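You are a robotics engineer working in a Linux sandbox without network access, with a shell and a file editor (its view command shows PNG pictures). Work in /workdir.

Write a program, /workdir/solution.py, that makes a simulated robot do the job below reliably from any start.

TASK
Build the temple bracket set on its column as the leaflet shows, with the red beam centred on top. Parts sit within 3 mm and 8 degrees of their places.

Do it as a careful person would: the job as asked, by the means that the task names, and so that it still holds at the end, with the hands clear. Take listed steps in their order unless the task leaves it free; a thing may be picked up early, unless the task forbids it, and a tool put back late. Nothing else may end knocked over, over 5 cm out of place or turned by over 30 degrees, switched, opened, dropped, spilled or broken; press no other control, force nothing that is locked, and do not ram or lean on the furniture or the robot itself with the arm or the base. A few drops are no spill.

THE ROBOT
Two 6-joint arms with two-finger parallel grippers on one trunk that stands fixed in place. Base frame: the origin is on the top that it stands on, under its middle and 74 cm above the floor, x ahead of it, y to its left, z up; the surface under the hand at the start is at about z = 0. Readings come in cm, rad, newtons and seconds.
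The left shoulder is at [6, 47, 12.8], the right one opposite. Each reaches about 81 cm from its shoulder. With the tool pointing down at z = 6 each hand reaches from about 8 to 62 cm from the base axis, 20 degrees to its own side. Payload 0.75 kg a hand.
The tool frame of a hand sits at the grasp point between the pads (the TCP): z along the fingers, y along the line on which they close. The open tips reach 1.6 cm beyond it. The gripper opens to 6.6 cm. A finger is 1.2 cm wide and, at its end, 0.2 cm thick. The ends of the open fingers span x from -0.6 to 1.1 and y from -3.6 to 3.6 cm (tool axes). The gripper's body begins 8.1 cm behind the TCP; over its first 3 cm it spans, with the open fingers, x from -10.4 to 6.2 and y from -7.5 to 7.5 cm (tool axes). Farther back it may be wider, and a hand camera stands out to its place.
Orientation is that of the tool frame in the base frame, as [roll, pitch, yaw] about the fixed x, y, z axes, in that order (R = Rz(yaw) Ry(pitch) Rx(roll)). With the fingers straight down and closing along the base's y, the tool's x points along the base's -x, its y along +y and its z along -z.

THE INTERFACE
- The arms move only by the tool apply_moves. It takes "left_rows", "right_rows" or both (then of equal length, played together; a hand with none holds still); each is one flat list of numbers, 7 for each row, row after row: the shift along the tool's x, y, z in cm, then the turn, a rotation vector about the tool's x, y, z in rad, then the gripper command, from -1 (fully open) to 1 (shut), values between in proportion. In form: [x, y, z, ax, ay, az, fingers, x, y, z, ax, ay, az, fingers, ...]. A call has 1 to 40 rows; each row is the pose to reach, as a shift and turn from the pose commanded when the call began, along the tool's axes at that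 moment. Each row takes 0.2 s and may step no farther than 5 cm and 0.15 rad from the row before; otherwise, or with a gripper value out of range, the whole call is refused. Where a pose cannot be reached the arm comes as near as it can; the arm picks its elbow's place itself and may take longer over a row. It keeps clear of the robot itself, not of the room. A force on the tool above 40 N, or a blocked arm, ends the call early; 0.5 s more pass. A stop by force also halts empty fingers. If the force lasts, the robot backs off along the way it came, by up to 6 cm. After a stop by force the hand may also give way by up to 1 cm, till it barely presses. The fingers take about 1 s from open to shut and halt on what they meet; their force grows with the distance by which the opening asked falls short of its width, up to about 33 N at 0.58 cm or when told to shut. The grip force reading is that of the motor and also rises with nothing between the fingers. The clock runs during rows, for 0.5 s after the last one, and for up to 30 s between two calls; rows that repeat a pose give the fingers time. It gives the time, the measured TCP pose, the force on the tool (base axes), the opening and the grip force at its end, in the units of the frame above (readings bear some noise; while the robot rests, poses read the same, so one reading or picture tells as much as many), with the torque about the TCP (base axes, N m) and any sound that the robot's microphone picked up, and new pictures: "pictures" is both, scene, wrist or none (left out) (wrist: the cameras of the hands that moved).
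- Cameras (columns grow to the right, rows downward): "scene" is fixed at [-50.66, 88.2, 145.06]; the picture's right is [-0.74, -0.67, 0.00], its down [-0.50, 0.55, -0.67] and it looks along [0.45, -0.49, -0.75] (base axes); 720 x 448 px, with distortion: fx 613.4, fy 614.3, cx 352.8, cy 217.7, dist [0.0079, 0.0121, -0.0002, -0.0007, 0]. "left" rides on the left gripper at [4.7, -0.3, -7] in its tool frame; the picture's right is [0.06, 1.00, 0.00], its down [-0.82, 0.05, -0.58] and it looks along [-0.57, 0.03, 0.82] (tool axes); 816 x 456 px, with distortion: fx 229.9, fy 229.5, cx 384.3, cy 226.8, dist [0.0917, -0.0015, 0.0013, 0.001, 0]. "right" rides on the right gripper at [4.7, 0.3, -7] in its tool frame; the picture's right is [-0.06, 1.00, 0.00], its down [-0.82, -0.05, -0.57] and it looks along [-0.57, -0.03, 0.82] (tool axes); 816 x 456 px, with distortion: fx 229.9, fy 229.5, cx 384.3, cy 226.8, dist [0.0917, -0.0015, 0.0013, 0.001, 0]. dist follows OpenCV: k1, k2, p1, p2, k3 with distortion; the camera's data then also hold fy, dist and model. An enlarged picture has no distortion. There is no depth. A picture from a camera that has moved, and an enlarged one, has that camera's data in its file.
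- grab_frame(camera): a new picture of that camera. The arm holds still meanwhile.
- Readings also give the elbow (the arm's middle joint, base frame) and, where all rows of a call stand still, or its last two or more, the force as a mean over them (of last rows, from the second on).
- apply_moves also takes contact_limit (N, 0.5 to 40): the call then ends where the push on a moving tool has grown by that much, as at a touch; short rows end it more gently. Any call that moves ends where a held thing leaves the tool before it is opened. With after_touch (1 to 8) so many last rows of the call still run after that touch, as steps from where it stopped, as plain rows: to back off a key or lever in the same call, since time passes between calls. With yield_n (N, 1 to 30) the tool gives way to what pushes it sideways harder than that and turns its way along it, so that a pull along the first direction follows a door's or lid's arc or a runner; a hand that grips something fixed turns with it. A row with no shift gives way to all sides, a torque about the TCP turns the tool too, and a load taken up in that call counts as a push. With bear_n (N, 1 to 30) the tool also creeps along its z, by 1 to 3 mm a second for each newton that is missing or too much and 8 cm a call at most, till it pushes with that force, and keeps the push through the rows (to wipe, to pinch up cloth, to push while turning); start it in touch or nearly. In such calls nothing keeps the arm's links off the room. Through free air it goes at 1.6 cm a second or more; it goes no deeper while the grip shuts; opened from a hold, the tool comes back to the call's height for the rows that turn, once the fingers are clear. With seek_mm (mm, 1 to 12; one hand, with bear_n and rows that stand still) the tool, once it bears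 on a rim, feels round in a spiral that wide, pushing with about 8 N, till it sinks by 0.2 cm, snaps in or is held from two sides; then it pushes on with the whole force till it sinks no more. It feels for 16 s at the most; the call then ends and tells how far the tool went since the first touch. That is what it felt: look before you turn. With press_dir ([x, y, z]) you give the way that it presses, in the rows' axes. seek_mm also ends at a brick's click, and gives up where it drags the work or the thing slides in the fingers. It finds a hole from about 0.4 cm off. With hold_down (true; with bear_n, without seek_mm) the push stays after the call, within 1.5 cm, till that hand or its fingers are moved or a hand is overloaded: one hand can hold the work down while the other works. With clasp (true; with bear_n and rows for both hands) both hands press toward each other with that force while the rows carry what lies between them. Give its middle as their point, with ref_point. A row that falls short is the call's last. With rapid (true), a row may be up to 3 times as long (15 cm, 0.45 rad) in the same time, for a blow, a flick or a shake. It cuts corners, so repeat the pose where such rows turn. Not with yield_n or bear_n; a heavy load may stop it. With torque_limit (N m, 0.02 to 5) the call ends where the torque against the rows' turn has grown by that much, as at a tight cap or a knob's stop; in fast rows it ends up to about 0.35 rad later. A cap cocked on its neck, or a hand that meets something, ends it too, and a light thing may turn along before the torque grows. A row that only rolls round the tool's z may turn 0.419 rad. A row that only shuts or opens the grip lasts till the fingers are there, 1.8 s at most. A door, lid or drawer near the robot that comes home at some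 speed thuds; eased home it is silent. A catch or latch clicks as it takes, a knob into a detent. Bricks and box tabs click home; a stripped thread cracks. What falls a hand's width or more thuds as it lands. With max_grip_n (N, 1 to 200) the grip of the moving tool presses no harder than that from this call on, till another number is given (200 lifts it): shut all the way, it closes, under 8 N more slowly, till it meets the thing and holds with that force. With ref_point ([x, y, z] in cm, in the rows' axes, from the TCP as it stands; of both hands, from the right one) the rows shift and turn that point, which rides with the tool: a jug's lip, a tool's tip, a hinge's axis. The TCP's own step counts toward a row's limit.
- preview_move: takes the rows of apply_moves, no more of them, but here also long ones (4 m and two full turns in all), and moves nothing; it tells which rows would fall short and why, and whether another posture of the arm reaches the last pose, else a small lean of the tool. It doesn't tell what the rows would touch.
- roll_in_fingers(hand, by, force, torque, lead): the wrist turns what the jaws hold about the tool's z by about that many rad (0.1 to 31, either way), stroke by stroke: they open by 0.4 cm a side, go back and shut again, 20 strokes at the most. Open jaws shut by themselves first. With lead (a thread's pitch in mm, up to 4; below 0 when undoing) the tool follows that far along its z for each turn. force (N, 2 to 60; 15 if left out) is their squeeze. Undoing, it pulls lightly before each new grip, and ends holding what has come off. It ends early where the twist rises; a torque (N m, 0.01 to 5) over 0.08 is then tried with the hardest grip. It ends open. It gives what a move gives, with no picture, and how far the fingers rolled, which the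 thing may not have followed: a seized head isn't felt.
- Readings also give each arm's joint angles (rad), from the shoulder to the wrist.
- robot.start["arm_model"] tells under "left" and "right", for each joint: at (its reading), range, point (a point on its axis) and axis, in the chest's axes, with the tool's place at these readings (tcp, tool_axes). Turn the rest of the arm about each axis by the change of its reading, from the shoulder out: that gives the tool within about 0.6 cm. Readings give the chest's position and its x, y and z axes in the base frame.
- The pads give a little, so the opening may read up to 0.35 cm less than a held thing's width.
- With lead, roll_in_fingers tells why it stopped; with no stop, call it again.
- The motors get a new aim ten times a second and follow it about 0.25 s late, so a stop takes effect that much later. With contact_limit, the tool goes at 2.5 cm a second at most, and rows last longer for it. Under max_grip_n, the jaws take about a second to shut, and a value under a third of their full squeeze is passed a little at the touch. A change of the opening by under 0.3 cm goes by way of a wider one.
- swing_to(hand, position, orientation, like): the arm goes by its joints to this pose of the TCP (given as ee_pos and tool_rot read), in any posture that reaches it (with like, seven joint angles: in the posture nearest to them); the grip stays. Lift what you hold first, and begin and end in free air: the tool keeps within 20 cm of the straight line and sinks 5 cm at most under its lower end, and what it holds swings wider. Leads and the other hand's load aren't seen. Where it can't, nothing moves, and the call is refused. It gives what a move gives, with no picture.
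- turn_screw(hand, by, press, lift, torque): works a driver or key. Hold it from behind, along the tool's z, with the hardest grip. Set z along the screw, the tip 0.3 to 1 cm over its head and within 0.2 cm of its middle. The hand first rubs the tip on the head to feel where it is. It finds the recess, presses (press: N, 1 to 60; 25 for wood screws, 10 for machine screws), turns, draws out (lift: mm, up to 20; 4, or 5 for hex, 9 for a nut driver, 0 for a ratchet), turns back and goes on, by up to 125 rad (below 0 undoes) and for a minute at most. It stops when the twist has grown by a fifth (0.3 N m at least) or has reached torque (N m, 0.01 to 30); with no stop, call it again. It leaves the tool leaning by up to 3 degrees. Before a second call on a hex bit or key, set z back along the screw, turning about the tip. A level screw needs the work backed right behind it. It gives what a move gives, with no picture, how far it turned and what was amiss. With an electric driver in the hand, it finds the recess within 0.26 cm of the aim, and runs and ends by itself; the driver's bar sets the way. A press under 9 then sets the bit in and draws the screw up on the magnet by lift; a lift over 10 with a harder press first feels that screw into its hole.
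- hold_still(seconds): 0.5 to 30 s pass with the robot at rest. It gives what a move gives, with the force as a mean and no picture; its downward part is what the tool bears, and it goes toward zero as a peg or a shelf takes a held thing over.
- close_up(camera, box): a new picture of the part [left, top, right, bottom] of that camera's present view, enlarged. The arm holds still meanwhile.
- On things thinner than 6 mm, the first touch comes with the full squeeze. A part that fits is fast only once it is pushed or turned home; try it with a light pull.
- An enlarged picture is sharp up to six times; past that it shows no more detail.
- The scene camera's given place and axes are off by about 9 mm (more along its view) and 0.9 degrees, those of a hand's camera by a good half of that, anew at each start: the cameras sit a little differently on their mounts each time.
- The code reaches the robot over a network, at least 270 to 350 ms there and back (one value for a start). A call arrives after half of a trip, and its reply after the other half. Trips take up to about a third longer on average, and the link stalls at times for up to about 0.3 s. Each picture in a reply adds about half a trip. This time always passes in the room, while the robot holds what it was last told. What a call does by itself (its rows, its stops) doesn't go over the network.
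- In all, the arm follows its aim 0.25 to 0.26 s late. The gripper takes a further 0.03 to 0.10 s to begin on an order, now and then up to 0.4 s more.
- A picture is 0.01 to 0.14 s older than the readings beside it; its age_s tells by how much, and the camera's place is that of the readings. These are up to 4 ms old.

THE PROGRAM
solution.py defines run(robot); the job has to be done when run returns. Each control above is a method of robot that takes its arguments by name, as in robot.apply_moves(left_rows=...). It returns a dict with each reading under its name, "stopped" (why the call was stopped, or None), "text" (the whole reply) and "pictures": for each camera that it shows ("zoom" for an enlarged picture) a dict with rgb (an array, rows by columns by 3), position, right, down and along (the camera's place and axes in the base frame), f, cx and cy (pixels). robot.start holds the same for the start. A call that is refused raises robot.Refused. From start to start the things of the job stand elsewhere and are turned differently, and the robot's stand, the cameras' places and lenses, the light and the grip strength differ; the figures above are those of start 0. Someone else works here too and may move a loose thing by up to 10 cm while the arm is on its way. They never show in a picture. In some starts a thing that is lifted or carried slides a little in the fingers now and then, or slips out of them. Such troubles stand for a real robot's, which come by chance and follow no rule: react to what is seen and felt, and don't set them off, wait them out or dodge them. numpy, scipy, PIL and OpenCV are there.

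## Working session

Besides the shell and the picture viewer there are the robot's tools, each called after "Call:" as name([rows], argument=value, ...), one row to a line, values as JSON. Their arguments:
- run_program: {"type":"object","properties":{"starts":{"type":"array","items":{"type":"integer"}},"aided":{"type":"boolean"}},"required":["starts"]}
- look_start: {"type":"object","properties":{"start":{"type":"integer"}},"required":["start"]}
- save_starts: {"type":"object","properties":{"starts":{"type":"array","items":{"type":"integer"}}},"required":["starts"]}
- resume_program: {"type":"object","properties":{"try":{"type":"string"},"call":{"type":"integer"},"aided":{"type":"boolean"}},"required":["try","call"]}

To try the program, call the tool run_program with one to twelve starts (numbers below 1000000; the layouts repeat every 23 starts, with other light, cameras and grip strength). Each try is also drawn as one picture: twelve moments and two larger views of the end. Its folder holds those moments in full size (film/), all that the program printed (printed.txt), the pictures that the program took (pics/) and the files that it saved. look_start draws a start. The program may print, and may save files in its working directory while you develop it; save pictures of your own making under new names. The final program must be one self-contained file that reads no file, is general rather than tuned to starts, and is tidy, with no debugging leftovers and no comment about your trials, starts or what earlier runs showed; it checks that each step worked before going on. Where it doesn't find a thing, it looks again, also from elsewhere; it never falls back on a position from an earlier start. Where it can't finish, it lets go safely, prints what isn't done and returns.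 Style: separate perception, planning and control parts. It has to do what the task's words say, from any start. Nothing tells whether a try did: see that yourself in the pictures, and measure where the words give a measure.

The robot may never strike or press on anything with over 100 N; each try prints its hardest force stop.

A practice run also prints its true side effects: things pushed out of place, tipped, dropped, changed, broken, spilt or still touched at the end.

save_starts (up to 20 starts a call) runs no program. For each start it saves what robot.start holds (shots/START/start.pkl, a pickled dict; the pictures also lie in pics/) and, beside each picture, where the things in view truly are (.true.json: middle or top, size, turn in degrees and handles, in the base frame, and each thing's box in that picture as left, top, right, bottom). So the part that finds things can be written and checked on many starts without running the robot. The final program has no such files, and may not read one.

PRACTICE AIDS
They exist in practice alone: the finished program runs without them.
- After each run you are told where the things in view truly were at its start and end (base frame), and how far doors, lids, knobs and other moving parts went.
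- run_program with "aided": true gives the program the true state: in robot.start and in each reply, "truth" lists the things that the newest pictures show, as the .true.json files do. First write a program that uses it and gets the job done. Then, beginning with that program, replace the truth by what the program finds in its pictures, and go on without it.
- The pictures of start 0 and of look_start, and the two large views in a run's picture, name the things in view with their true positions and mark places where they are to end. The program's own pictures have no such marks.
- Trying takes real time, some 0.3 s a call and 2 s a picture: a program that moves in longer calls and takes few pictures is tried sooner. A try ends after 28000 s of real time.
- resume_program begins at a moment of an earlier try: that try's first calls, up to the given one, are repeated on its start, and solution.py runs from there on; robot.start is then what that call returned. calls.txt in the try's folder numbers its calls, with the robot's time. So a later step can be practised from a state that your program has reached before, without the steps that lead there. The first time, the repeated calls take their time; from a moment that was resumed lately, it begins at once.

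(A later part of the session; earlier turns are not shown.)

```bash
cd /workdir && grep -c "SETBACK BUG" runs/043*/printed.txt runs/043*/log.txt 2>/dev/null | head -30; cat src/h_arm.py; cat devlayer.py; python3 unused.py
```

```text
runs/043_start234/printed.txt:0
runs/043_start235/printed.txt:0
runs/043_start236/printed.txt:0
runs/043_start237/printed.txt:0
runs/043_start238/printed.txt:0
runs/043_start239/printed.txt:0
runs/043_start240/printed.txt:0
runs/043_start241/printed.txt:0
runs/043_start242/printed.txt:0
runs/043_start243/printed.txt:0
runs/043_start244/printed.txt:0
runs/043_start245/printed.txt:0
runs/043_start234/log.txt:0
runs/043_start235/log.txt:0
runs/043_start236/log.txt:0
runs/043_start237/log.txt:0
runs/043_start238/log.txt:0
runs/043_start239/log.txt:0
runs/043_start240/log.txt:0
runs/043_start241/log.txt:0
runs/043_start242/log.txt:0
runs/043_start243/log.txt:0
runs/043_start244/log.txt:0
runs/043_start245/log.txt:0
# ======================================================================
# Control: one arm
# ======================================================================


def camera_pose(data):
    axes = np.array([data["right"], data["down"], data["along"]]).T
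    return pose(data["position"], Rotation.from_matrix(axes).as_matrix())


def enlarged(robot, name, camera, box):
    reply = robot.close_up(camera=name, box=[float(edge) for edge in box])
    return Picture(reply["pictures"]["zoom"], camera)


class Arm:
    """Moves one hand. It works in true poses, which pictures keep apart from the read ones.

    Friction holds each joint until its command leads by a certain angle, so commands are given
    that lead, and joints that are to stay are commanded to the middle of that dead band.
    """

    def __init__(self, robot, side):
        self.robot, self.side = robot, side
        self.command = self.reading = self.pose_in(robot.start)
        self.tool = Body(HAND_SHAPE, self.reading)
        lens = robot.start["pictures"][side]
        self.camera = Body(None, inverse(self.reading) @ camera_pose(lens), self.tool)
        self.full_view = Picture(lens, self.camera)
        self.fingers = [Body(shape, parent=self.tool) for shape in FINGERS.values()]
        self.width = FULL_OPENING
        self.slack = np.zeros(6)  # how far each joint's dead band lies off its model
        self.travelled = 100.0  # since the hand's pose was last seen
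        self.errors_seen = []
        self.held = None
        self.take_in(robot.start)

    def pose_in(self, reply):
        """The hand's pose from the joint angles, which are read with less noise than the pose itself."""
        return tool_at(self.side, np.delete(reply[f"{self.side}_joint angles"], 2) * JOINT_SIGNS[self.side])

    def take_in(self, reply):
        error, before = self.error, self.reading
        self.reading = self.pose_in(reply)
        self.tool.local = moved(self.reading, error)
        self.travelled += length(difference(self.reading, before) * (1, 1, 1, 15, 15, 15))
        self.opening = reply[f"{self.side}_opening"]
        for side, finger in zip(FINGERS, self.fingers):
            finger.local = pose((0, side * self.opening / 2, 0))

    @property
    def error(self):
        return difference(self.tool.local, self.reading)

    @property
    def joints(self):
        return joints_for(self.side, self.reading)

    @property
    def doubt(self):
        """The likely error of the hand's pose."""
        return np.repeat([min(0.05 + 0.025 * self.travelled, 0.6), min(0.004 + 0.0015 * self.travelled, 0.03)], 3)

    def confirm(self):
        """Notes that a picture has just shown where the hand is."""
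        self.travelled, self.tool.expected = 0.0, None
        self.errors_seen.append((self.reading, self.error))

    def errors_at(self, targets):
        """The errors last seen in poses like these."""
        def traits(frames):
            return (np.array(frames)[:, :3] * (3, 0, 7.5, 1)).reshape(-1, 12)

        poses, errors = zip(*self.errors_seen or [(self.reading, self.error)])
        unlike = length(traits(targets)[:, None] - traits(poses))
        weights = np.exp((unlike.min(1, keepdims=True) - unlike) / 4) * np.linspace(0.1, 1, len(poses))
        return weights @ np.array(errors) / weights.sum(1, keepdims=True)

    def expect_error_at(self, target):
        self.tool.local = moved(self.reading, self.errors_at([target])[0])

    def reading_for(self, target):
        return moved(target, -self.error)

    def bodies(self):
        return [self.tool, *self.fingers, *link_bodies(self.side, self.joints)]

    def outline_points(self):
        points = [finger_points(max(self.opening, self.width)), HAND_POINTS]
        if self.held:
            points.append(carry(self.held.local, grid(zip(self.held.shape.low, self.held.shape.high), 3.3)))
        return np.concatenate(points)

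    def grasp(self):
        return Grasp(inverse(self.held.local), self.opening, 0, True)

    def holds_sideways(self):
        return abs(self.held.local[1, 2]) > 0.7

    def look(self, top=0.0, bottom=0.66):
        """A picture of a band of the hand camera's view."""
        width, height = self.full_view.size
        half = (bottom - top) * width / 2
        middle = np.clip(self.full_view.centre[0], half, width - half)
        return enlarged(self.robot, self.side, self.camera,
                        [middle - half, top * height, middle + half, bottom * height])

    def look_for(self, bodies):
        """A picture of the band that should show the most of the bodies' edges."""
        outline = Outline(self.full_view, bodies, 4, self.fingers)
        rows = outline.pixels[outline.contrast, 1] / self.full_view.size[1]
        top = max((0, 0.1, 0.2, 0.28), key=lambda top: np.sum(np.abs(rows - top - 0.33) < 0.3) * (1 - 0.5 * top))
        return self.look(top, top + 0.66)

    def lead(self, joints, way):
        """How far the command must lead each joint to move it that way, or to leave it (way 0)."""
        reach = UPPER_ARM * np.sin(joints[1] + BEND) + FOREARM * np.sin(joints[1] + joints[2])
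        band = np.array([2.7, max(0.42 * reach, 9), 7, 4.3, 4.7, 3]) / 1000
        return self.slack + band * (way - np.array([0, 1.15, 0.9, 0, 0, 0]))

    def rows(self, commands):
        grip = 1 - 2 * self.width / FULL_OPENING
        return {f"{self.side}_rows": [float(value) for command in commands
                                      for value in (*offset_from(command, self.command), grip)]}

    def refuses(self, target, opening):
        """Whether the robot would keep the hand, opened so far, from a pose as being too near to its base."""
        reading = moved(target, -self.errors_at([target])[0])
        reading = shifted(reading, 0.03 * (SHOULDER[self.side] - target[:3, 3]) * (1, 1, 0))
        if clearance(carry(reading, np.r_[finger_points(opening), HAND_POINTS]), BERTHS).min() > 1:
            return False
        if self.width != opening:
            self.set_fingers(opening)
        path = densify(np.array([self.joints, joints_for(self.side, reading)]), 0.3)
        return "fall short" in self.robot.preview_move(**self.rows(links(self.side, path)[2]))["text"]

    def conclude(self, reply, command):
        self.command = command
        self.take_in(reply)
        if reply["stopped"]:
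            self.command = self.reading
            raise Setback(f"the {self.side} arm was stopped: {reply['stopped']}")

    def send(self, commands):
        for first in range(0, len(commands), 40):
            batch = commands[first:first + 40]
            reply = self.robot.apply_moves(**self.rows(batch))
            self.conclude(reply, batch[-1])
            if "out of reach" in reply["text"]:  # the commanded pose is then unknown
                self.swing(self.joints + self.lead(self.joints, 0))

    def swing(self, joints):
        aim = tool_at(self.side, joints)
        self.conclude(self.robot.swing_to(hand=self.side, position=aim[:3, 3].tolist(),
                                          orientation=Rotation.from_matrix(aim[:3, :3]).as_euler("xyz").tolist(),
                                          like=np.insert(joints * JOINT_SIGNS[self.side], 2, 0).tolist()), aim)

    def turn_joints(self, turn):
        """A move of a few millimetres. Going by the joints lands far more exactly than rows do."""
        before, way = self.joints, np.sign(turn)
        aim = before + turn + self.lead(before, way)
        try:
            self.swing(aim)
        except self.robot.Refused:
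            path = densify(np.array([joints_for(self.side, self.command), aim]), 0.03)
            return self.send(list(links(self.side, path)[2]))
        shortfall = before + turn - self.joints
        followed = ((self.joints - before) * way > 0.002) | (shortfall * way >= 0)
        self.slack += np.clip(0.2 * shortfall * followed, -0.001, 0.001)

    def follow(self, path, pace):
        """Goes along rows of joint angles at the given number of cm a row."""
        aims = [joints_for(self.side, self.command)]
        for start, end in zip(path, path[1:]):
            way = np.clip((end - start) / 0.002, -1, 1)
            aims += [start + self.lead(start, way), end + self.lead(end, way)]
        commands = [self.command]
        for leg in (aims[:2], aims[1:]):
            poses = links(self.side, densify(np.array(leg), 0.006))[2]
            for here, following in zip(poses, poses[1:]):
                step = difference(following, commands[-1])
                if length(step[:3]) > pace or length(step[3:]) > 0.14:
                    commands.append(here)
            commands.append(poses[-1])
        self.send(commands[1:])

    def slide_to(self, target, pace=1.5):
        """Moves the hand straight to a pose."""
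        step = difference(self.reading_for(target), self.reading)
        shares = np.linspace(0, 1, int(length(step[:3]) / 3) + 2)
        path = [joints_for(self.side, moved(self.reading, share * step), 60.3) for share in shares]
        if np.abs(np.diff(path, axis=0)).max() > 1.5:
            raise Setback(f"the {self.side} wrist is at its limit")
        self.follow(path, pace)

    def travel_to(self, target, obstacles):
        self.expect_error_at(target)
        path = find_path(self, joints_for(self.side, self.reading_for(target)), obstacles + BERTHS)
        if path is None:
            raise Setback(f"no free way for the {self.side} arm")
        self.follow(path, 4.5)
        if length(target[:3, 3] - self.tool.pose[:3, 3]) > 2.5:
            raise Setback(f"the {self.side} arm fell short")

    def fine_turn(self, target, point, tolerance):
        """The turn of the joints toward a target, judged at a point in the tool's frame. Each joint
        that moves lands a little at random, so only those move that do more good than harm."""
        poses = links(self.side, self.joints + 1e-4 * np.eye(7, 6, -1))[2] @ pose(point)
        slopes = np.array([difference(other, poses[0]) for other in poses[1:]]).T / 1e-4
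        scatter = np.c_[np.linalg.pinv(slopes) * np.repeat([0.025, 0.001], 3), 0.0006 * np.eye(6)]
        wanted = difference(target @ pose(point), self.tool.pose @ pose(point)) / tolerance
        options = []
        for chosen in itertools.product((0, 1), repeat=6):
            effect = slopes * chosen / tolerance[:, None]
            turn = np.linalg.solve(effect.T @ effect + 300 * np.eye(6), effect.T @ wanted)
            cost = ((effect @ turn - wanted) ** 2).sum() + 300 * turn @ turn + ((effect @ scatter) ** 2).sum()
            options.append((cost, turn))
        return min(options, key=lambda option: option[0])[1]

    def nudge(self, target, point, tolerance, tries=1):
        """Closes in on a target. Joints swing in arcs, so a longer way is gone in pieces."""
        for _ in range(tries + 12):
            turn = self.fine_turn(target, point, tolerance)
            if not tries or not turn.any():
                break
            pieces = np.ceil(np.abs(turn).max() / 0.07)
            self.turn_joints(turn / pieces)
            tries -= pieces == 1

    def shoulder_turn(self, rise):
        return -rise / ((self.tool.pose[:3, 3] - SHOULDER[self.side]) @ rot_z(self.joints[0])[:, 0])

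    def heave(self, rise):
        """Lifts or lowers the hand by the shoulder alone, so that it cannot stray sideways."""
        self.turn_joints(self.shoulder_turn(rise) * np.eye(6)[1])

    def heaved(self, frame, rise):
        """Where a frame that rides on the hand gets to by a heave."""
        turn = rot(rot_z(self.joints[0])[:, 1] * self.shoulder_turn(rise))
        return pose(SHOULDER[self.side], turn) @ shifted(frame, -SHOULDER[self.side])

    def set_fingers(self, width):
        self.width = min(width, FULL_OPENING)
        self.send([self.command])




# ---------------- dev layer (never in the final program) ----------------
import pickle, time, traceback, io, os
_L=open('log.txt','w');_S={'t':0,'n':0,'fits':[],'calls':0,'pics':[],'B':None}
def _log(*a): _L.write('%6.1f c%d '%(_S['t'],_S['calls'])+' '.join(map(str,a))+'\n');_L.flush()
def _v(v): return '['+' '.join('%.2f'%x for x in v[:3])+'|'+' '.join('%.1f'%np.degrees(x) for x in v[3:])+']'
def _nm(b): return ''.join(w[0] for w in b.kind.name.split()) if hasattr(b,'kind') else 'x'
_SH={id(o):(n,) for n,o in list(globals().items()) if isinstance(o,(Shape,Kind)) or (isinstance(o,type) and o.__module__==Body.__module__)}
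_SH.update({id(k.shape):('KINDS',i) for i,k in enumerate(KINDS)});_SH.update({id(v):('FINGERS',k) for k,v in FINGERS.items()})
class _P(pickle.Pickler):
    def persistent_id(s,o):
        if id(o) in _SH: return _SH[id(o)]
        if isinstance(o,np.ndarray) and o.size>100000: return ('rgb',)
        if isinstance(o,_Robot): return ('robot',)
def _dump(o):
    b=io.BytesIO();_P(b).dump(o);return b.getvalue()
class _Robot:
    def __init__(s,r): s.r=r;s.start=r.start;s.Refused=r.Refused
    def __getattr__(s,n):
        def f(**k):
            try: r=getattr(s.r,n)(**k)
            except s.Refused as e: _log('REFUSED',n,e);raise
            if 'out of reach' in r['text'] and n!='preview_move': _log('ANCHOR')
            _S['calls']+=1;_S['t']=r.get('t',_S['t'])
            if r.get('stopped') or 'ound' in r['text']: _log('REPLY',r.get('stopped'),[l for l in r['text'].split('\n') if 'ound' in l])
            if r.get('truth'): _S['truth']=r['truth']
            return r
        return f
def _wrap(owner,name,after=None,before=None):
    f=owner[name] if isinstance(owner,dict) else getattr(owner,name)
    def g(*a,**k):
        if before: before(*a,**k)
        r=f(*a,**k)
        if after: after(r,*a,**k)
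        return r
    owner.__setitem__(name,g) if isinstance(owner,dict) else setattr(owner,name,g)
def _pic(r,robot,name,*a): r.number=_S['n'];r.name=name;_S['n']+=1
_wrap(globals(),'enlarged',_pic)
def _bf0(*a,**k): _S['pre']=_dump((a,k));_S['t0']=time.process_time()
def _bf1(r,*a,**k):
    _log(' fit%d'%len(_S['fits']),'p',*[p.number for p in a[0]],' '.join('%s %d:%.2f'%(_nm(b),m.samples,m.border) for b,m in r.items() if m.samples or b is a[1][-1]),'%.1fs'%(time.process_time()-_S['t0']))
    _S['fits'].append((_S['pre'],_dump((a,k))))
_wrap(globals(),'best_fit',_bf1,_bf0)
def _fp(r,*a,**k):
    _log(' find%d'%len(_S['pics']),'p',a[0].number,'; '.join('%s %.2f (%.1f %.1f %.0f t%.0f)'%(_nm(p),s,*p.pose[:2,3],np.degrees(yaw_of(p.pose)),np.degrees(tilt_of(p.pose))) for p in distinct(r,.55) for s in [r[p]]));_S['pics'].append(_dump((a,k,r)))
_wrap(globals(),'find_parts',_fp)
def _ss(r,s,arm,part,*a,**k):
    st=STEPS[min(len(s.built),len(STEPS)-1)];seat=seat_of(st,s.built)
    o=min((offset_from(part.pose,f) for f in alike_poses(part.kind,seat)),key=lambda o:abs(o[5]))
    _log('   off',_v(o),'err',_v(arm.error),*(('slip',_v(difference(part.local,part.expected))) if arm.held else ()))
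_wrap(Bench,'sight_structure',_ss)
_wrap(Bench,'sight',lambda r,s,arm,part,*a:_log('   sight',r,'tool',_v(offset_from(arm.tool.pose,part.pose@_S['move'].tool)),'err',_v(arm.error)))
_wrap(Bench,'measure_wall',lambda r,s:_log('room',[b.pose[:2,3].round(1).tolist() for b in s.room[:3]],len(s.room)))
def _tk(s,m):
    _S['move']=m;g=m.grasp.tool
    _log('TAKE',m.arm.side,_nm(m.part),m.part.pose[:3,3].round(1),'tilt %.0f'%np.degrees(tilt_of(m.part.pose)),'cost %.1f lean %.0f roll %.0f at'%(m.cost,np.degrees(np.arcsin(g[2,0])),np.degrees(length(difference(m.tool,g)[3:]))),carry(g,PAD).round(1),'spot',None if m.spot is None else m.spot[:2,3])
_wrap(Builder,'take',lambda r,s,m:_log('  opening',m.arm.opening),_tk)
_wrap(Builder,'insert',None,lambda s,arm,step,*a:_log('INSERT',STEPS.index(step),arm.side))
_wrap(Builder,'set_down',None,lambda s,arm,*a:_log('SETDOWN',arm.side))
_wrap(Builder,'inspect',lambda r,s,arm,step:_log('INSPECT',STEPS.index(step),True,_v(offset_from(s.bench.built[-1].pose,s.bench.built[0].pose@step.place))))
_wrap(Joining,'line_up',None,lambda s,l,p:_log('LINEUP %.2f'%l,p))
_wrap(Builder,'hand_over',None,lambda s,arm,*a:_log('HANDOVER',arm.side))
_wrap(Joining,'dips_past',lambda r,s,l:_log('DIP %.2f'%l,r))
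_wrap(Lapping,'slide_to_cheek',lambda r,s:_log('SLID',_v(s.offset())))
_wrap(Builder,'advance',None,lambda s,*a:_S.setdefault('states',{}).__setitem__(_S['calls'],_dump(s)))
_wrap(Arm,'turn_joints',lambda r,s,t:_S.setdefault('moves',[]).append(dict(c=_S['calls'],side=s.side,before=_S['jb'],after=s.joints,cmd=joints_for(s.side,s.command),turn=t,way=np.sign(t),slack=s.slack.copy(),held=_nm(s.held))),lambda s,t:_S.__setitem__('jb',s.joints))
_wrap(Bench,'sight_structure',None,lambda s,*a:_S.setdefault('sights',[]).append((_S['calls'],_S['n'],_dump((s,a)))))
_wrap(Arm,'confirm',lambda r,s:_S.setdefault('seen',[]).append(dict(c=_S['calls'],side=s.side,joints=s.joints,err=s.error,held=bool(s.held))))
_wrap(Setback,'__init__',None,lambda s,*a:_log('SETBACK',*a))
_run=run
def run(robot):
    try: _run(_Robot(robot))
    except Exception: _log(traceback.format_exc());print(traceback.format_exc()[-200:])
    finally:
        _log('END cpu %.0f'%time.process_time());pickle.dump({k:_S.get(k) for k in('fits','pics','states','moves','seen','sights')},open('dev.pkl','wb'))
def _fa(r,*a):
    _log('ASKEW%d'%len(_S['pics']),'p',a[0][0].number,_nm(Part(a[1],np.eye(4))),'; '.join('%.2f %s t%.0f'%(s,p.middle.round(1),np.degrees(tilt_of(p.pose))) for p,s in r.items()));_S['pics'].append(_dump((a,{},r)))
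_wrap(globals(),'find_askew',_fa)
_wrap(Builder,'look_at',None,lambda s,p,*a:_log('LOOK',p.round(1),[_nm(Part(k,np.eye(4))) for k in s.bench.missing()]))
_att=Builder.attempt
def _attempt(s,action,*a):
    def g():
        try: action(*a)
        except ValueError: _log('SETBACK BUG',traceback.format_exc());raise
    return _att(s,g)
Builder.attempt=_attempt
unused: ['_']
[]
blank runs [] few blanks [13]
```

```bash
cd /workdir && cat src/b_kit.py src/c_fit.py
```

```text
# ======================================================================
# The kit. A part's origin is the middle of its underside, and its x axis
# runs along its length or its channel.
# ======================================================================

COLUMN_TOP = 7.8
LARGE_FLOOR = 2.0
SMALL_FLOOR = 1.3
ARM_HEIGHT = 2.6
INNER_PEG = 5.34
OUTER_PEG = 9.04
FOOT = np.array([7.02, 5.22, 1.75])


def column_shape():
    return Shape([
        Solid(cuboid((-FOOT[0], FOOT[0]), (-FOOT[1], FOOT[1]), (0, FOOT[2])), STONE),
        Solid(round_taper([(2.8, FOOT[2]), (3.2, 2.64), (2.95, 2.82)]), RED),
        Solid(round_taper([(2.42, 2.7), (2.42, 6.92), (2.12, COLUMN_TOP)]), RED),
        Solid(square_taper([(0.8, COLUMN_TOP), (0.8, 8.65), (0.7, 9.0)]), WOOD)])


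def large_block_shape():
    ears = [Solid(cuboid((i * 0.96, i * 2.85), (j * 0.96, j * 2.85), (LARGE_FLOOR, 3.5)), WOOD)
            for i in (-1, 1) for j in (-1, 1)]
    levels = [(2.1, 0), (2.5, 0.63), (2.85, 1.37), (2.85, LARGE_FLOOR)]
    return Shape([Solid(square_taper(levels), WOOD)] + ears)


def small_block_shape():
    ears = [Solid(cuboid((-1.55, 1.55), (j * 0.96, j * 1.55), (SMALL_FLOOR, 2.3)), WOOD)
            for j in (-1, 1)]
    levels = [(1.18, 0), (1.55, 0.76), (1.55, SMALL_FLOOR)]
    return Shape([Solid(square_taper(levels), WOOD)] + ears)


def arm_shape(half_length, material, pegs):
    """Reddish arms are notched from above, black ones from below."""
    def rim(x, z, chamfer):
        narrow = 0.9 - abs(chamfer)
        return cuboid([x], (-narrow, narrow), [z]) + cuboid([x], (-0.9, 0.9), [z + chamfer])

    notch, chamfer = 0.95, 0.15
    underside = [(notch, 0)] + [(half_length - back, z) for back, z in
                                [(3, 0), (1.85, 0.07), (0.9, 0.36), (0.3, 0.8), (0, 1.4)]]
    solids = [Solid(sum((rim(i * x, z, chamfer) + rim(i * x, ARM_HEIGHT, -chamfer)
                         for x, z in underside), []), material) for i in (-1, 1)]
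    outer = (0, chamfer) if material == REDDISH else (ARM_HEIGHT, -chamfer)
    bridge = sum((rim(x, *outer) + rim(x, ARM_HEIGHT / 2, 0) for x in (-notch, notch)), [])
    peg = [(0.4, ARM_HEIGHT), (0.4, ARM_HEIGHT + 0.38), (0.28, ARM_HEIGHT + 0.6)]
    return Shape(solids + [Solid(bridge, material)] + [Solid(square_taper(peg, x), WOOD) for x in pegs])


def beam_shape():
    profile = [(0.77, 0), (0.895, 0.12), (0.895, 1.75), (0.64, 2.22), (0.28, 2.41)]
    return Shape([
        Solid([point for y, z in profile for point in cuboid(span, (-y, y), [z])], material)
        for span, material in [((-11.33, 11.33), RED), ((-12, -11.33), GOLD), ((11.33, 12), GOLD)]])


@dataclass(eq=False)
class Kind:
    name: str
    shape: Shape
    material: int
    period: float = np.pi  # the turn after which it looks the same
    falls: tuple = ((np.pi / 2, 0, 0),)  # the turns after which it lies still when it has fallen over


COLUMN = Kind("column", column_shape(), RED, np.pi, ())
LARGE_BLOCK = Kind("large block", large_block_shape(), WOOD, np.pi / 2, ((np.pi, 0, 0), (np.pi / 2, 0, 0), (1, 0, 0)))
SMALL_BLOCK = Kind("small block", small_block_shape(), WOOD, np.pi,
                   ((np.pi, 0, 0), (np.pi / 2, 0, 0), (0, np.pi / 2, 0), (1.12, 0, 0), (0, 1.12, 0)))
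SHORT_REDDISH = Kind("short reddish arm", arm_shape(6.8, REDDISH, (-INNER_PEG, INNER_PEG)), REDDISH)
SHORT_BLACK = Kind("short black arm", arm_shape(6.8, BLACK, (-INNER_PEG, INNER_PEG)), BLACK)
LONG_REDDISH = Kind("long reddish arm", arm_shape(10.6, REDDISH, (-OUTER_PEG, OUTER_PEG)), REDDISH)
LONG_BLACK = Kind("long black arm", arm_shape(10.0, BLACK, (0,)), BLACK)
BEAM = Kind("red beam", beam_shape(), RED)
KINDS = [COLUMN, BEAM, LONG_REDDISH, LONG_BLACK, LARGE_BLOCK, SHORT_REDDISH, SHORT_BLACK, SMALL_BLOCK]


class Part(Body):
    askew = False  # whether it leans on other things, so that the table tells nothing of its pose

    def __init__(self, kind, local, parent=None):
        super().__init__(kind.shape, local, parent)
        self.kind = kind

    @property
    def corners(self):
        return carry(self.pose, self.shape.corners)

    @property
    def middle(self):
        return carry(self.pose, self.shape.middle)


def fallen(frame):
    return tilt_of(frame) > 0.8


def alike_poses(kind, frame):
    return [frame @ upright(0, 0, 0, turn) for turn in np.arange(0, 6.2, kind.period)]


def nearest_alike(kind, frame, other):
    return min(alike_poses(kind, frame), key=lambda alike: length(difference(alike, other)[3:]))


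@dataclass(eq=False)
class Step:
    """One part of the leaflet. Steps refer to each other by their numbers; the column is 0."""
    kind: Kind
    place: np.ndarray  # in the column's frame
    base: int  # the step whose part it moves with
    entry: float  # height over its place at which it begins to engage
    across: tuple = ()  # steps whose channels or notches must take it
    along: tuple = ()  # steps between which it must be centred lengthwise


def leaflet_steps():
    short = COLUMN_TOP + LARGE_FLOOR
    lower = short + ARM_HEIGHT
    long = lower + SMALL_FLOOR
    upper = long + ARM_HEIGHT
    cross = np.pi / 2
    return [
        Step(COLUMN, np.eye(4), 0, 0),
        Step(LARGE_BLOCK, upright(0, 0, COLUMN_TOP, 0), 0, 1.2),
        Step(SHORT_REDDISH, upright(0, 0, short, 0), 1, 1.5),
        Step(SHORT_BLACK, upright(0, 0, short, cross), 1, ARM_HEIGHT, across=(1,)),
        Step(SMALL_BLOCK, upright(0, INNER_PEG, lower, cross), 3, 0.6),
        Step(SMALL_BLOCK, upright(0, -INNER_PEG, lower, cross), 3, 0.6),
        Step(SMALL_BLOCK, upright(INNER_PEG, 0, lower, 0), 2, 0.6),
        Step(SMALL_BLOCK, upright(-INNER_PEG, 0, lower, 0), 2, 0.6),
        Step(LONG_REDDISH, upright(0, 0, long, 0), 1, 1.0, across=(6, 7), along=(4, 5)),
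        Step(LONG_BLACK, upright(0, 0, long, cross), 1, ARM_HEIGHT, across=(4, 5), along=(2,)),
        Step(SMALL_BLOCK, upright(0, 0, upper, 0), 9, 0.6),
        Step(SMALL_BLOCK, upright(OUTER_PEG, 0, upper, 0), 8, 0.6),
        Step(SMALL_BLOCK, upright(-OUTER_PEG, 0, upper, 0), 8, 0.6),
        Step(BEAM, upright(0, 0, upper + SMALL_FLOOR, 0), 8, 1.0, across=(10, 11, 12), along=(0, 10))]


STEPS = leaflet_steps()


def finger_shape(side):
    """A finger as the hand's camera sees it, from its pad. Only its end is known exactly."""
    def section(z, back, front, inner, outer):
        return [(back, side * inner, z), (back, side * outer, z),
                (front, side * inner, z), (front, side * outer, z)]

    middle = section(-1, -1.155, 1.22, 0.25, 1.34)
    return Shape([
        Solid(section(1.5, -0.25, 0.75, 0, 0.16) + middle, BLACK),
        Solid(section(-1, -1.25, 1.3, 0.15, 1.45) + section(-6.5, -3.5, 2.7, 0.6, 4.2))])


FINGERS = {side: finger_shape(side) for side in (-1, 1)}

# The hand behind the fingers: rail, wrist, camera bracket and camera.
HAND_BOXES = [((-2, 2), (-7.6, 7.6), (-10.3, -7.3)), ((-3.6, 3), (-3, 3), (-22, -10.3)),
              ((-11.2, -3.6), (-2.2, 2.2), (-14.4, -10.4)), ((2, 6.3), (-1, 1), (-9.4, -7.2))]


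# ======================================================================
# Perception: fitting shapes to the edges in a picture
# ======================================================================

# Each material's log(red / green) and log(green / blue), less those of grey things.
TINT = np.array([(0, 0), (0.13, 0.3), (0.45, 0.2), (0.85, 0.12), (-0.02, -0.05), (0.2, 0.7)] + 3 * [(0, 0)])
BLOOM = 0.3  # pixels by which a material may seem to spread over its neighbours

# A fit's rounds: first and last window (in likely errors), least window (in pixels),
# thinning of the samples, and the weight of one sample.
ROUNDS = [(1, 0.1, 1.5, 2, 0.15), (0.2, 0.02, 1, 1.5, 0.3), (0.04, 0.005, 0.7, 1, 0.5)]


def tint_of(rgb):
    return -np.diff(np.log(np.maximum(rgb, 0) + 10), axis=-1)


class Picture:
    """A picture without distortion, and the camera that took it."""

    def __init__(self, data, camera):
        self.rgb = np.asarray(data["rgb"], np.float32)
        self.size = np.array(self.rgb.shape[1::-1])
        self.focal = data["f"]
        self.centre = np.array([data["cx"], data["cy"]])
        self.camera = camera

    def project(self, points):
        local = carry(inverse(self.camera.pose), points)
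        return local[..., :2] / np.maximum(local[..., 2:], 0.01) * self.focal + self.centre

    def rays(self, pixels):
        flat = (pixels - self.centre) / self.focal
        return np.c_[flat, np.ones(len(flat))] @ self.camera.pose[:3, :3].T

    def holds(self, pixels, border=0):
        return ((pixels >= border) & (pixels <= self.size - 1 - border)).all(-1)


def burnt_out(rgb):
    """How likely a colour is too bright for its tint to show, as that of pale wood is in the sun."""
    return ramp(rgb[..., :2].max(-1), 215, 245) * ramp(rgb[..., 1], 190, 215)


def read_pixels(image, pixels):
    return cv2.remap(image, pixels.astype(np.float32), None, cv2.INTER_LINEAR,
                     borderMode=cv2.BORDER_REPLICATE)


def cast(bodies, eye, rays):
    """Depth, normal and material of what each ray meets first."""
    depth = np.full(len(rays), 1e4)
    normal = np.zeros_like(rays)
    material = np.full(len(rays), ANYTHING)
    unit = rays / length(rays)[:, None]
    for body in bodies:
        frame = body.pose
        origin = carry(inverse(frame), eye)
        for solid in body.shape.solids:
            toward = frame[:3, :3] @ (solid.centre - origin)
            close = np.flatnonzero(toward @ toward - (unit @ toward) ** 2 < solid.radius ** 2)
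            if not close.size:
                continue
            normals = solid.planes[:, :3] @ frame[:3, :3].T
            slope = rays[close] @ normals.T + 1e-12
            crossing = -(solid.planes[:, :3] @ origin + solid.planes[:, 3]) / slope
            entries = np.where(slope < 0, crossing, -np.inf)
            entry = entries.max(1)
            hit = (entry > 0) & (entry < np.where(slope > 0, crossing, np.inf).min(1)) & (entry < depth[close])
            depth[close[hit]] = entry[hit]
            normal[close[hit]] = normals[entries[hit].argmax(1)]
            material[close[hit]] = solid.material
    return depth, normal, material


def edge_points(body, picture, spacing):
    """Points along a body's contours and sharp front edges, and the edges' directions."""
    frame = body.pose
    start, end, first, second = body.shape.edges.transpose(1, 0, 2)
    eye = carry(inverse(frame), picture.camera.pose[:3, 3])
    facing = ((eye - start) * first).sum(1) > 0, ((eye - start) * second).sum(1) > 0
    drawn = (facing[0] != facing[1]) | (facing[0] & ((first * second).sum(1) < 0.6))
    angle = np.arctan2(length(np.cross(start - eye, end - eye)), ((start - eye) * (end - eye)).sum(1))
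    counts = np.diff(np.cumsum(drawn * angle * picture.focal / spacing).astype(int), prepend=0)
    edge = np.repeat(np.arange(len(counts)), counts)
    share = (np.arange(len(edge)) - (np.cumsum(counts) - counts)[edge] + 0.5) / counts[edge]
    run = (end - start)[edge]
    return carry(frame, start[edge] + share[:, None] * run), run @ frame[:3, :3].T


class Outline:
    """Samples of the edges that the bodies should show in a picture."""

    def __init__(self, picture, bodies, spacing, covers=()):
        self.picture, self.bodies = picture, bodies
        found = [edge_points(body, picture, spacing) for body in bodies]
        owner = np.repeat(np.arange(len(bodies)), [len(points) for points, _ in found])
        points, runs = map(np.concatenate, zip(*found))
        inside = picture.holds(picture.project(points), 5)
        owner, points, runs = owner[inside], points[inside], runs[inside]
        pixels = picture.project(points)
        along = picture.project(points + 1e-3 * runs) - pixels
        across = along @ [[0, 1], [-1, 0]] / (length(along)[:, None] + 1e-12)

        eye = picture.camera.pose[:3, 3]
        rays = picture.rays(np.concatenate([pixels - 2 * across, pixels + 2 * across, pixels]))
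        depth, normal, material = cast([*bodies, *covers], eye, rays)
        step = np.abs(((eye + rays * depth[:, None] - np.tile(points, (3, 1))) * normal).sum(1))
        depth, material, step = (values.reshape(3, -1) for values in (depth, material, step))
        normal = normal.reshape(3, -1, 3)
        visible = depth[2] > (points - eye) @ picture.camera.pose[:3, 2] - 0.03
        sides = material[:2]
        fold = ((normal[0] * normal[1]).sum(1) < 0.8) | (step[:2].max(0) > 0.2)
        real = (sides[0] != sides[1]) | (fold & np.isin(sides[0], (WOOD, REDDISH, RED)))
        keep = visible & real & (sides != UNSURE).all(0)
        self.owner, self.points = owner[keep], points[keep]
        self.pixels, self.across = pixels[keep], across[keep]
        self.sides = sides[:, keep]
        self.contrast = self.sides[0] != self.sides[1]

    def slopes(self, nodes):
        """How far each sample shifts across its edge as each node moves along and about its own axes."""
        camera = self.picture.camera
        local = carry(inverse(camera.pose), self.points)
        pull = np.c_[self.across, -(self.across * local[:, :2]).sum(1) / local[:, 2]]
        pull = pull @ camera.pose[:3, :3].T * self.picture.focal / local[:, 2:]
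        columns = [np.zeros((len(pull), 0))]
        for node in nodes:
            frame = node.pose
            sign = np.array([body.rides_on(node) for body in self.bodies], int) - camera.rides_on(node)
            twist = np.cross(self.points - frame[:3, 3], pull)
            columns.append(np.c_[pull @ frame[:3, :3], twist @ frame[:3, :3]] * sign[self.owner, None])
        return np.hstack(columns)

    def bloom_slopes(self):
        each = np.eye(len(TINT))
        return each[self.sides[0]] - each[self.sides[1]]

    def rarity(self):
        """Weights by which the few samples on a long part's ends count as much as the many along it."""
        peers = (self.owner[:, None] == self.owner) & self.contrast
        return 1 / (((self.across @ self.across.T) ** 4 * peers).sum(1) + 12)

    def candidates(self, reach):
        """Offsets of the picture's edges near each sample, and how well each suits the materials."""
        if not len(self.pixels):
            return np.zeros((0, 6)), np.zeros((0, 6))
        steps = np.arange(-reach - 3, reach + 4)
        line = self.pixels[:, None] + steps[:, None] * self.across[:, None]
        along = (self.across @ [[0, 1], [-1, 0]])[:, None]
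        profile = np.mean([read_pixels(self.picture.rgb, line + k * along) for k in range(-2, 3)], axis=0)
        rough = self.contrast & np.isin(self.sides, (STONE, ANYTHING)).all(0)
        if rough.any():  # stone differs from the table by its speckles alone
            strips = [read_pixels(self.picture.rgb, line[rough] + k * along[rough]) for k in range(-12, 13, 2)]
            profile[rough] = 130 * np.tanh(np.std(strips, axis=0) / (0.15 * np.mean(strips, axis=0) + 2))
        change = length(gaussian_filter1d(profile, 0.9, axis=1, order=1))
        before, here, after = change[:, 2:-4], change[:, 3:-3], change[:, 4:-2]
        peak = (here > before) & (here >= after) & (here > 0.5 * np.maximum(change[:, 1:-5], change[:, 5:-1]))
        offset = steps[3:-3] + np.clip(0.5 * (before - after) / np.minimum(before - 2 * here + after, -1e-6), -1, 1)

        smooth = gaussian_filter1d(profile, 0.8, axis=1)
        faint = 1.5 + 0.025 * (smooth[:, 3:-3].mean(-1) + 10)
        weight = peak * here ** 2 / (here ** 2 + faint ** 2) * self.picture.holds(line[:, 3:-3], 2)
        weight = weight * self.suitability(smooth, rough)
        best = np.argsort(-weight, axis=1)[:, :6]
        return np.take_along_axis(offset, best, 1), np.take_along_axis(weight, best, 1)

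    def suitability(self, profile, rough):
        """How well the colours to either side of each point of a profile suit the sample's materials."""
        tint, light, burnt = tint_of(profile), np.log(profile.mean(-1) + 10), burnt_out(profile)
        tint_step, light_step = tint[:, 6:] - tint[:, :-6], light[:, 6:] - light[:, :-6]
        wanted = (TINT[self.sides[1]] - TINT[self.sides[0]])[:, None]
        size = length(wanted) + 1e-6
        share = (tint_step * wanted).sum(-1) / size
        tinted = ramp(share / size, 0.1, 0.4) * ramp(share / (length(tint_step) + 1e-6), 0.6, 0.85)
        darker = self.sides == np.where(rough, ANYTHING, BLACK)
        brightening = light_step * np.where(darker[0], 1, -1)[:, None]
        dark = np.where(rough[:, None], ramp(brightening, 0.2, 0.7), 0.3 + 0.7 * ramp(brightening, 0.05, 0.35))
        alike = 0.7 * ramp(length(tint_step), 0.45, 0.25)
        pale = np.isin(self.sides, (WOOD, GOLD))[..., None]
        sunlit = np.where(light_step < 0, pale[0] * burnt[:, :-6], pale[1] * burnt[:, 6:])
        return np.maximum(np.where(size > 0.2, tinted, np.where(self.contrast[:, None], dark, alike)),
                          0.5 * sunlit * ramp(np.abs(light_step), 0.08, 0.2))


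@dataclass
class Match:
    """How well a body's outline lies on edges of the pictures."""
    samples: int  # on borders between materials
    border: float  # share of those that lie on a suitable edge
    folds: float  # strength of the edges under the samples within one material

    def holds(self, share=0.6, samples=12):
        return self.samples >= samples and self.border >= share


def agree(slopes, offsets, weights, stiffness, start, widths, trust):
    """The step that brings samples onto edges, looked for in ever narrower windows."""
    step = np.zeros(len(start))
    for width in widths:
        miss = offsets - (slopes @ step)[:, None]
        odds = weights * np.exp(-0.5 * (miss / width[:, None]) ** 2)
        odds *= (trust / width ** 2 / (odds.sum(1) + 0.15))[:, None]
        normal = slopes.T @ (slopes * odds.sum(1)[:, None]) + np.diag(stiffness)
        step = np.linalg.solve(normal, slopes.T @ (odds * offsets).sum(1) - stiffness * start)
    return step


def fit(pictures, bodies, freedom, covers=(), spacing=5.0, scatter=0.0):
    """Moves nodes so that the bodies lie on the pictures' edges, and gives each body's Match.

    freedom maps each node that may move to its likely error along and about its own axes.
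    With scatter, the search begins that many likely errors off, at random.
    """
    nodes = list(freedom)
    expected = [node.local if node.expected is None else node.expected for node in nodes]
    for node in nodes:
        node.local = node.local @ moved(np.eye(4), scatter * RANDOM.normal(size=6) * freedom[node])
    blooms = len(pictures) * len(TINT)
    sigma = np.concatenate([*freedom.values(), np.full(blooms, BLOOM)]) + 1e-5
    for wide, narrow, floor, thinning, trust in ROUNDS:
        outlines = [Outline(picture, bodies, spacing * thinning, covers) for picture in pictures]
        slopes = np.c_[np.concatenate([outline.slopes(nodes) for outline in outlines]),
                       block_diag(*(outline.bloom_slopes() for outline in outlines))]
        spread = np.minimum(length(slopes * sigma), 40)
        reach = int(min(2.5 * wide * spread.max(initial=0) + 5, 70))
        offsets, weights = map(np.concatenate, zip(*(outline.candidates(reach) for outline in outlines)))
        contrast = np.concatenate([outline.contrast for outline in outlines])
        usable = weights * (contrast | (spread * wide < 4))[:, None]
        start = np.concatenate([*(offset_from(node.local, old) for node, old in zip(nodes, expected)),
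                                np.zeros(blooms)])
        widths = np.hypot(floor, np.geomspace(wide, narrow, 10)[:, None] * spread)
        step = agree(slopes, offsets, usable, sigma ** -2, start, widths, trust)
        for node, own in zip(nodes, step[:-blooms].reshape(-1, 6)):
            node.local = node.local @ moved(np.eye(4), own)

    strength = (weights * (np.abs(offsets - (slopes @ step)[:, None]) < 1.5)).max(1)
    owner = np.concatenate([outline.owner for outline in outlines])
    rarity = np.concatenate([outline.rarity() for outline in outlines])
    matches = {}
    for index, body in enumerate(bodies):
        border, folds = (owner == index) & contrast, strength[(owner == index) & ~contrast]
        matches[body] = Match(border.sum(), rarity[border] @ (strength[border] > 0.15) / (rarity[border].sum() + 1e-9),
                              folds.sum() / (len(folds) + 2))
    return matches


def overall(matches):
    """The Match of several bodies together."""
    counts = np.array([match.samples for match in matches])
    shares = counts / max(counts.sum(), 1)
    return Match(counts.sum(), shares @ [match.border for match in matches],
                 shares @ [match.folds for match in matches])


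def best_fit(pictures, bodies, freedom, covers=(), tries=6, enough=0.88, witnesses=None):
    """Fits from several beginnings, until one is good enough, and keeps the best."""
    beginning = {node: node.local for node in freedom}
    results = []
    for attempt in range(tries):
        restore(beginning)
        matches = fit(pictures, bodies, freedom, covers, scatter=1.2 * (attempt > 0))
        total = overall([matches[body] for body in witnesses or bodies])
        merit = total.border * total.samples / (total.samples + 5)
        results.append((merit + 0.2 * total.folds, matches, {node: node.local for node in freedom}))
        if merit >= enough:
            break
    _, matches, poses = max(results, key=lambda result: result[0])
    restore(poses)
    return matches


def settle(pictures, bodies, freedom, wide, covers):
    """A fit that searches farther where it must. wide maps nodes to their greater
    likely errors and to the bodies that show whether the node has been found."""
    matches = best_fit(pictures, bodies, freedom, covers, 3, 0.8)
    for node, (sigma, witnesses) in wide.items():
        near = overall([matches[body] for body in witnesses])
        if near.border < 0.8:
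            before, expected = {node: node.local for node in freedom}, node.expected
            best_fit(pictures, bodies, {node: sigma}, covers, 10, witnesses=witnesses)
            node.expected = None if expected is None else node.local
            farther = best_fit(pictures, bodies, freedom, covers, 1)
            far = overall([farther[body] for body in witnesses])
            if far.border * min(far.samples / max(near.samples, 1), 1) > near.border + 0.05:
                matches = farther
            else:
                restore(before)
                node.expected = expected
    return matches


def movement(before, after, bodies, covers):
    """By about how many pixels the bodies' edges have moved between two pictures from one place."""
    outline = Outline(before, bodies, 4, covers)
    pixels = outline.pixels[outline.candidates(3)[1].max(1) > 0.3]
    first, second = (cv2.GaussianBlur(picture.rgb, None, 2) for picture in (before, after))
    change, slope = (cv2.blur(length(values) ** 2, (5, 5))
                     for values in (second - first, np.dstack(np.gradient(first, axis=(0, 1)))))
    return np.median(read_pixels(np.sqrt(change / (slope + 1)), pixels[None])) if len(pixels) > 20 else 0.0


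def scaled(freedom, factor):
    return {node: factor * sigma for node, sigma in freedom.items()}


def restore(poses):
    for node, local in poses.items():
        node.local = local
```

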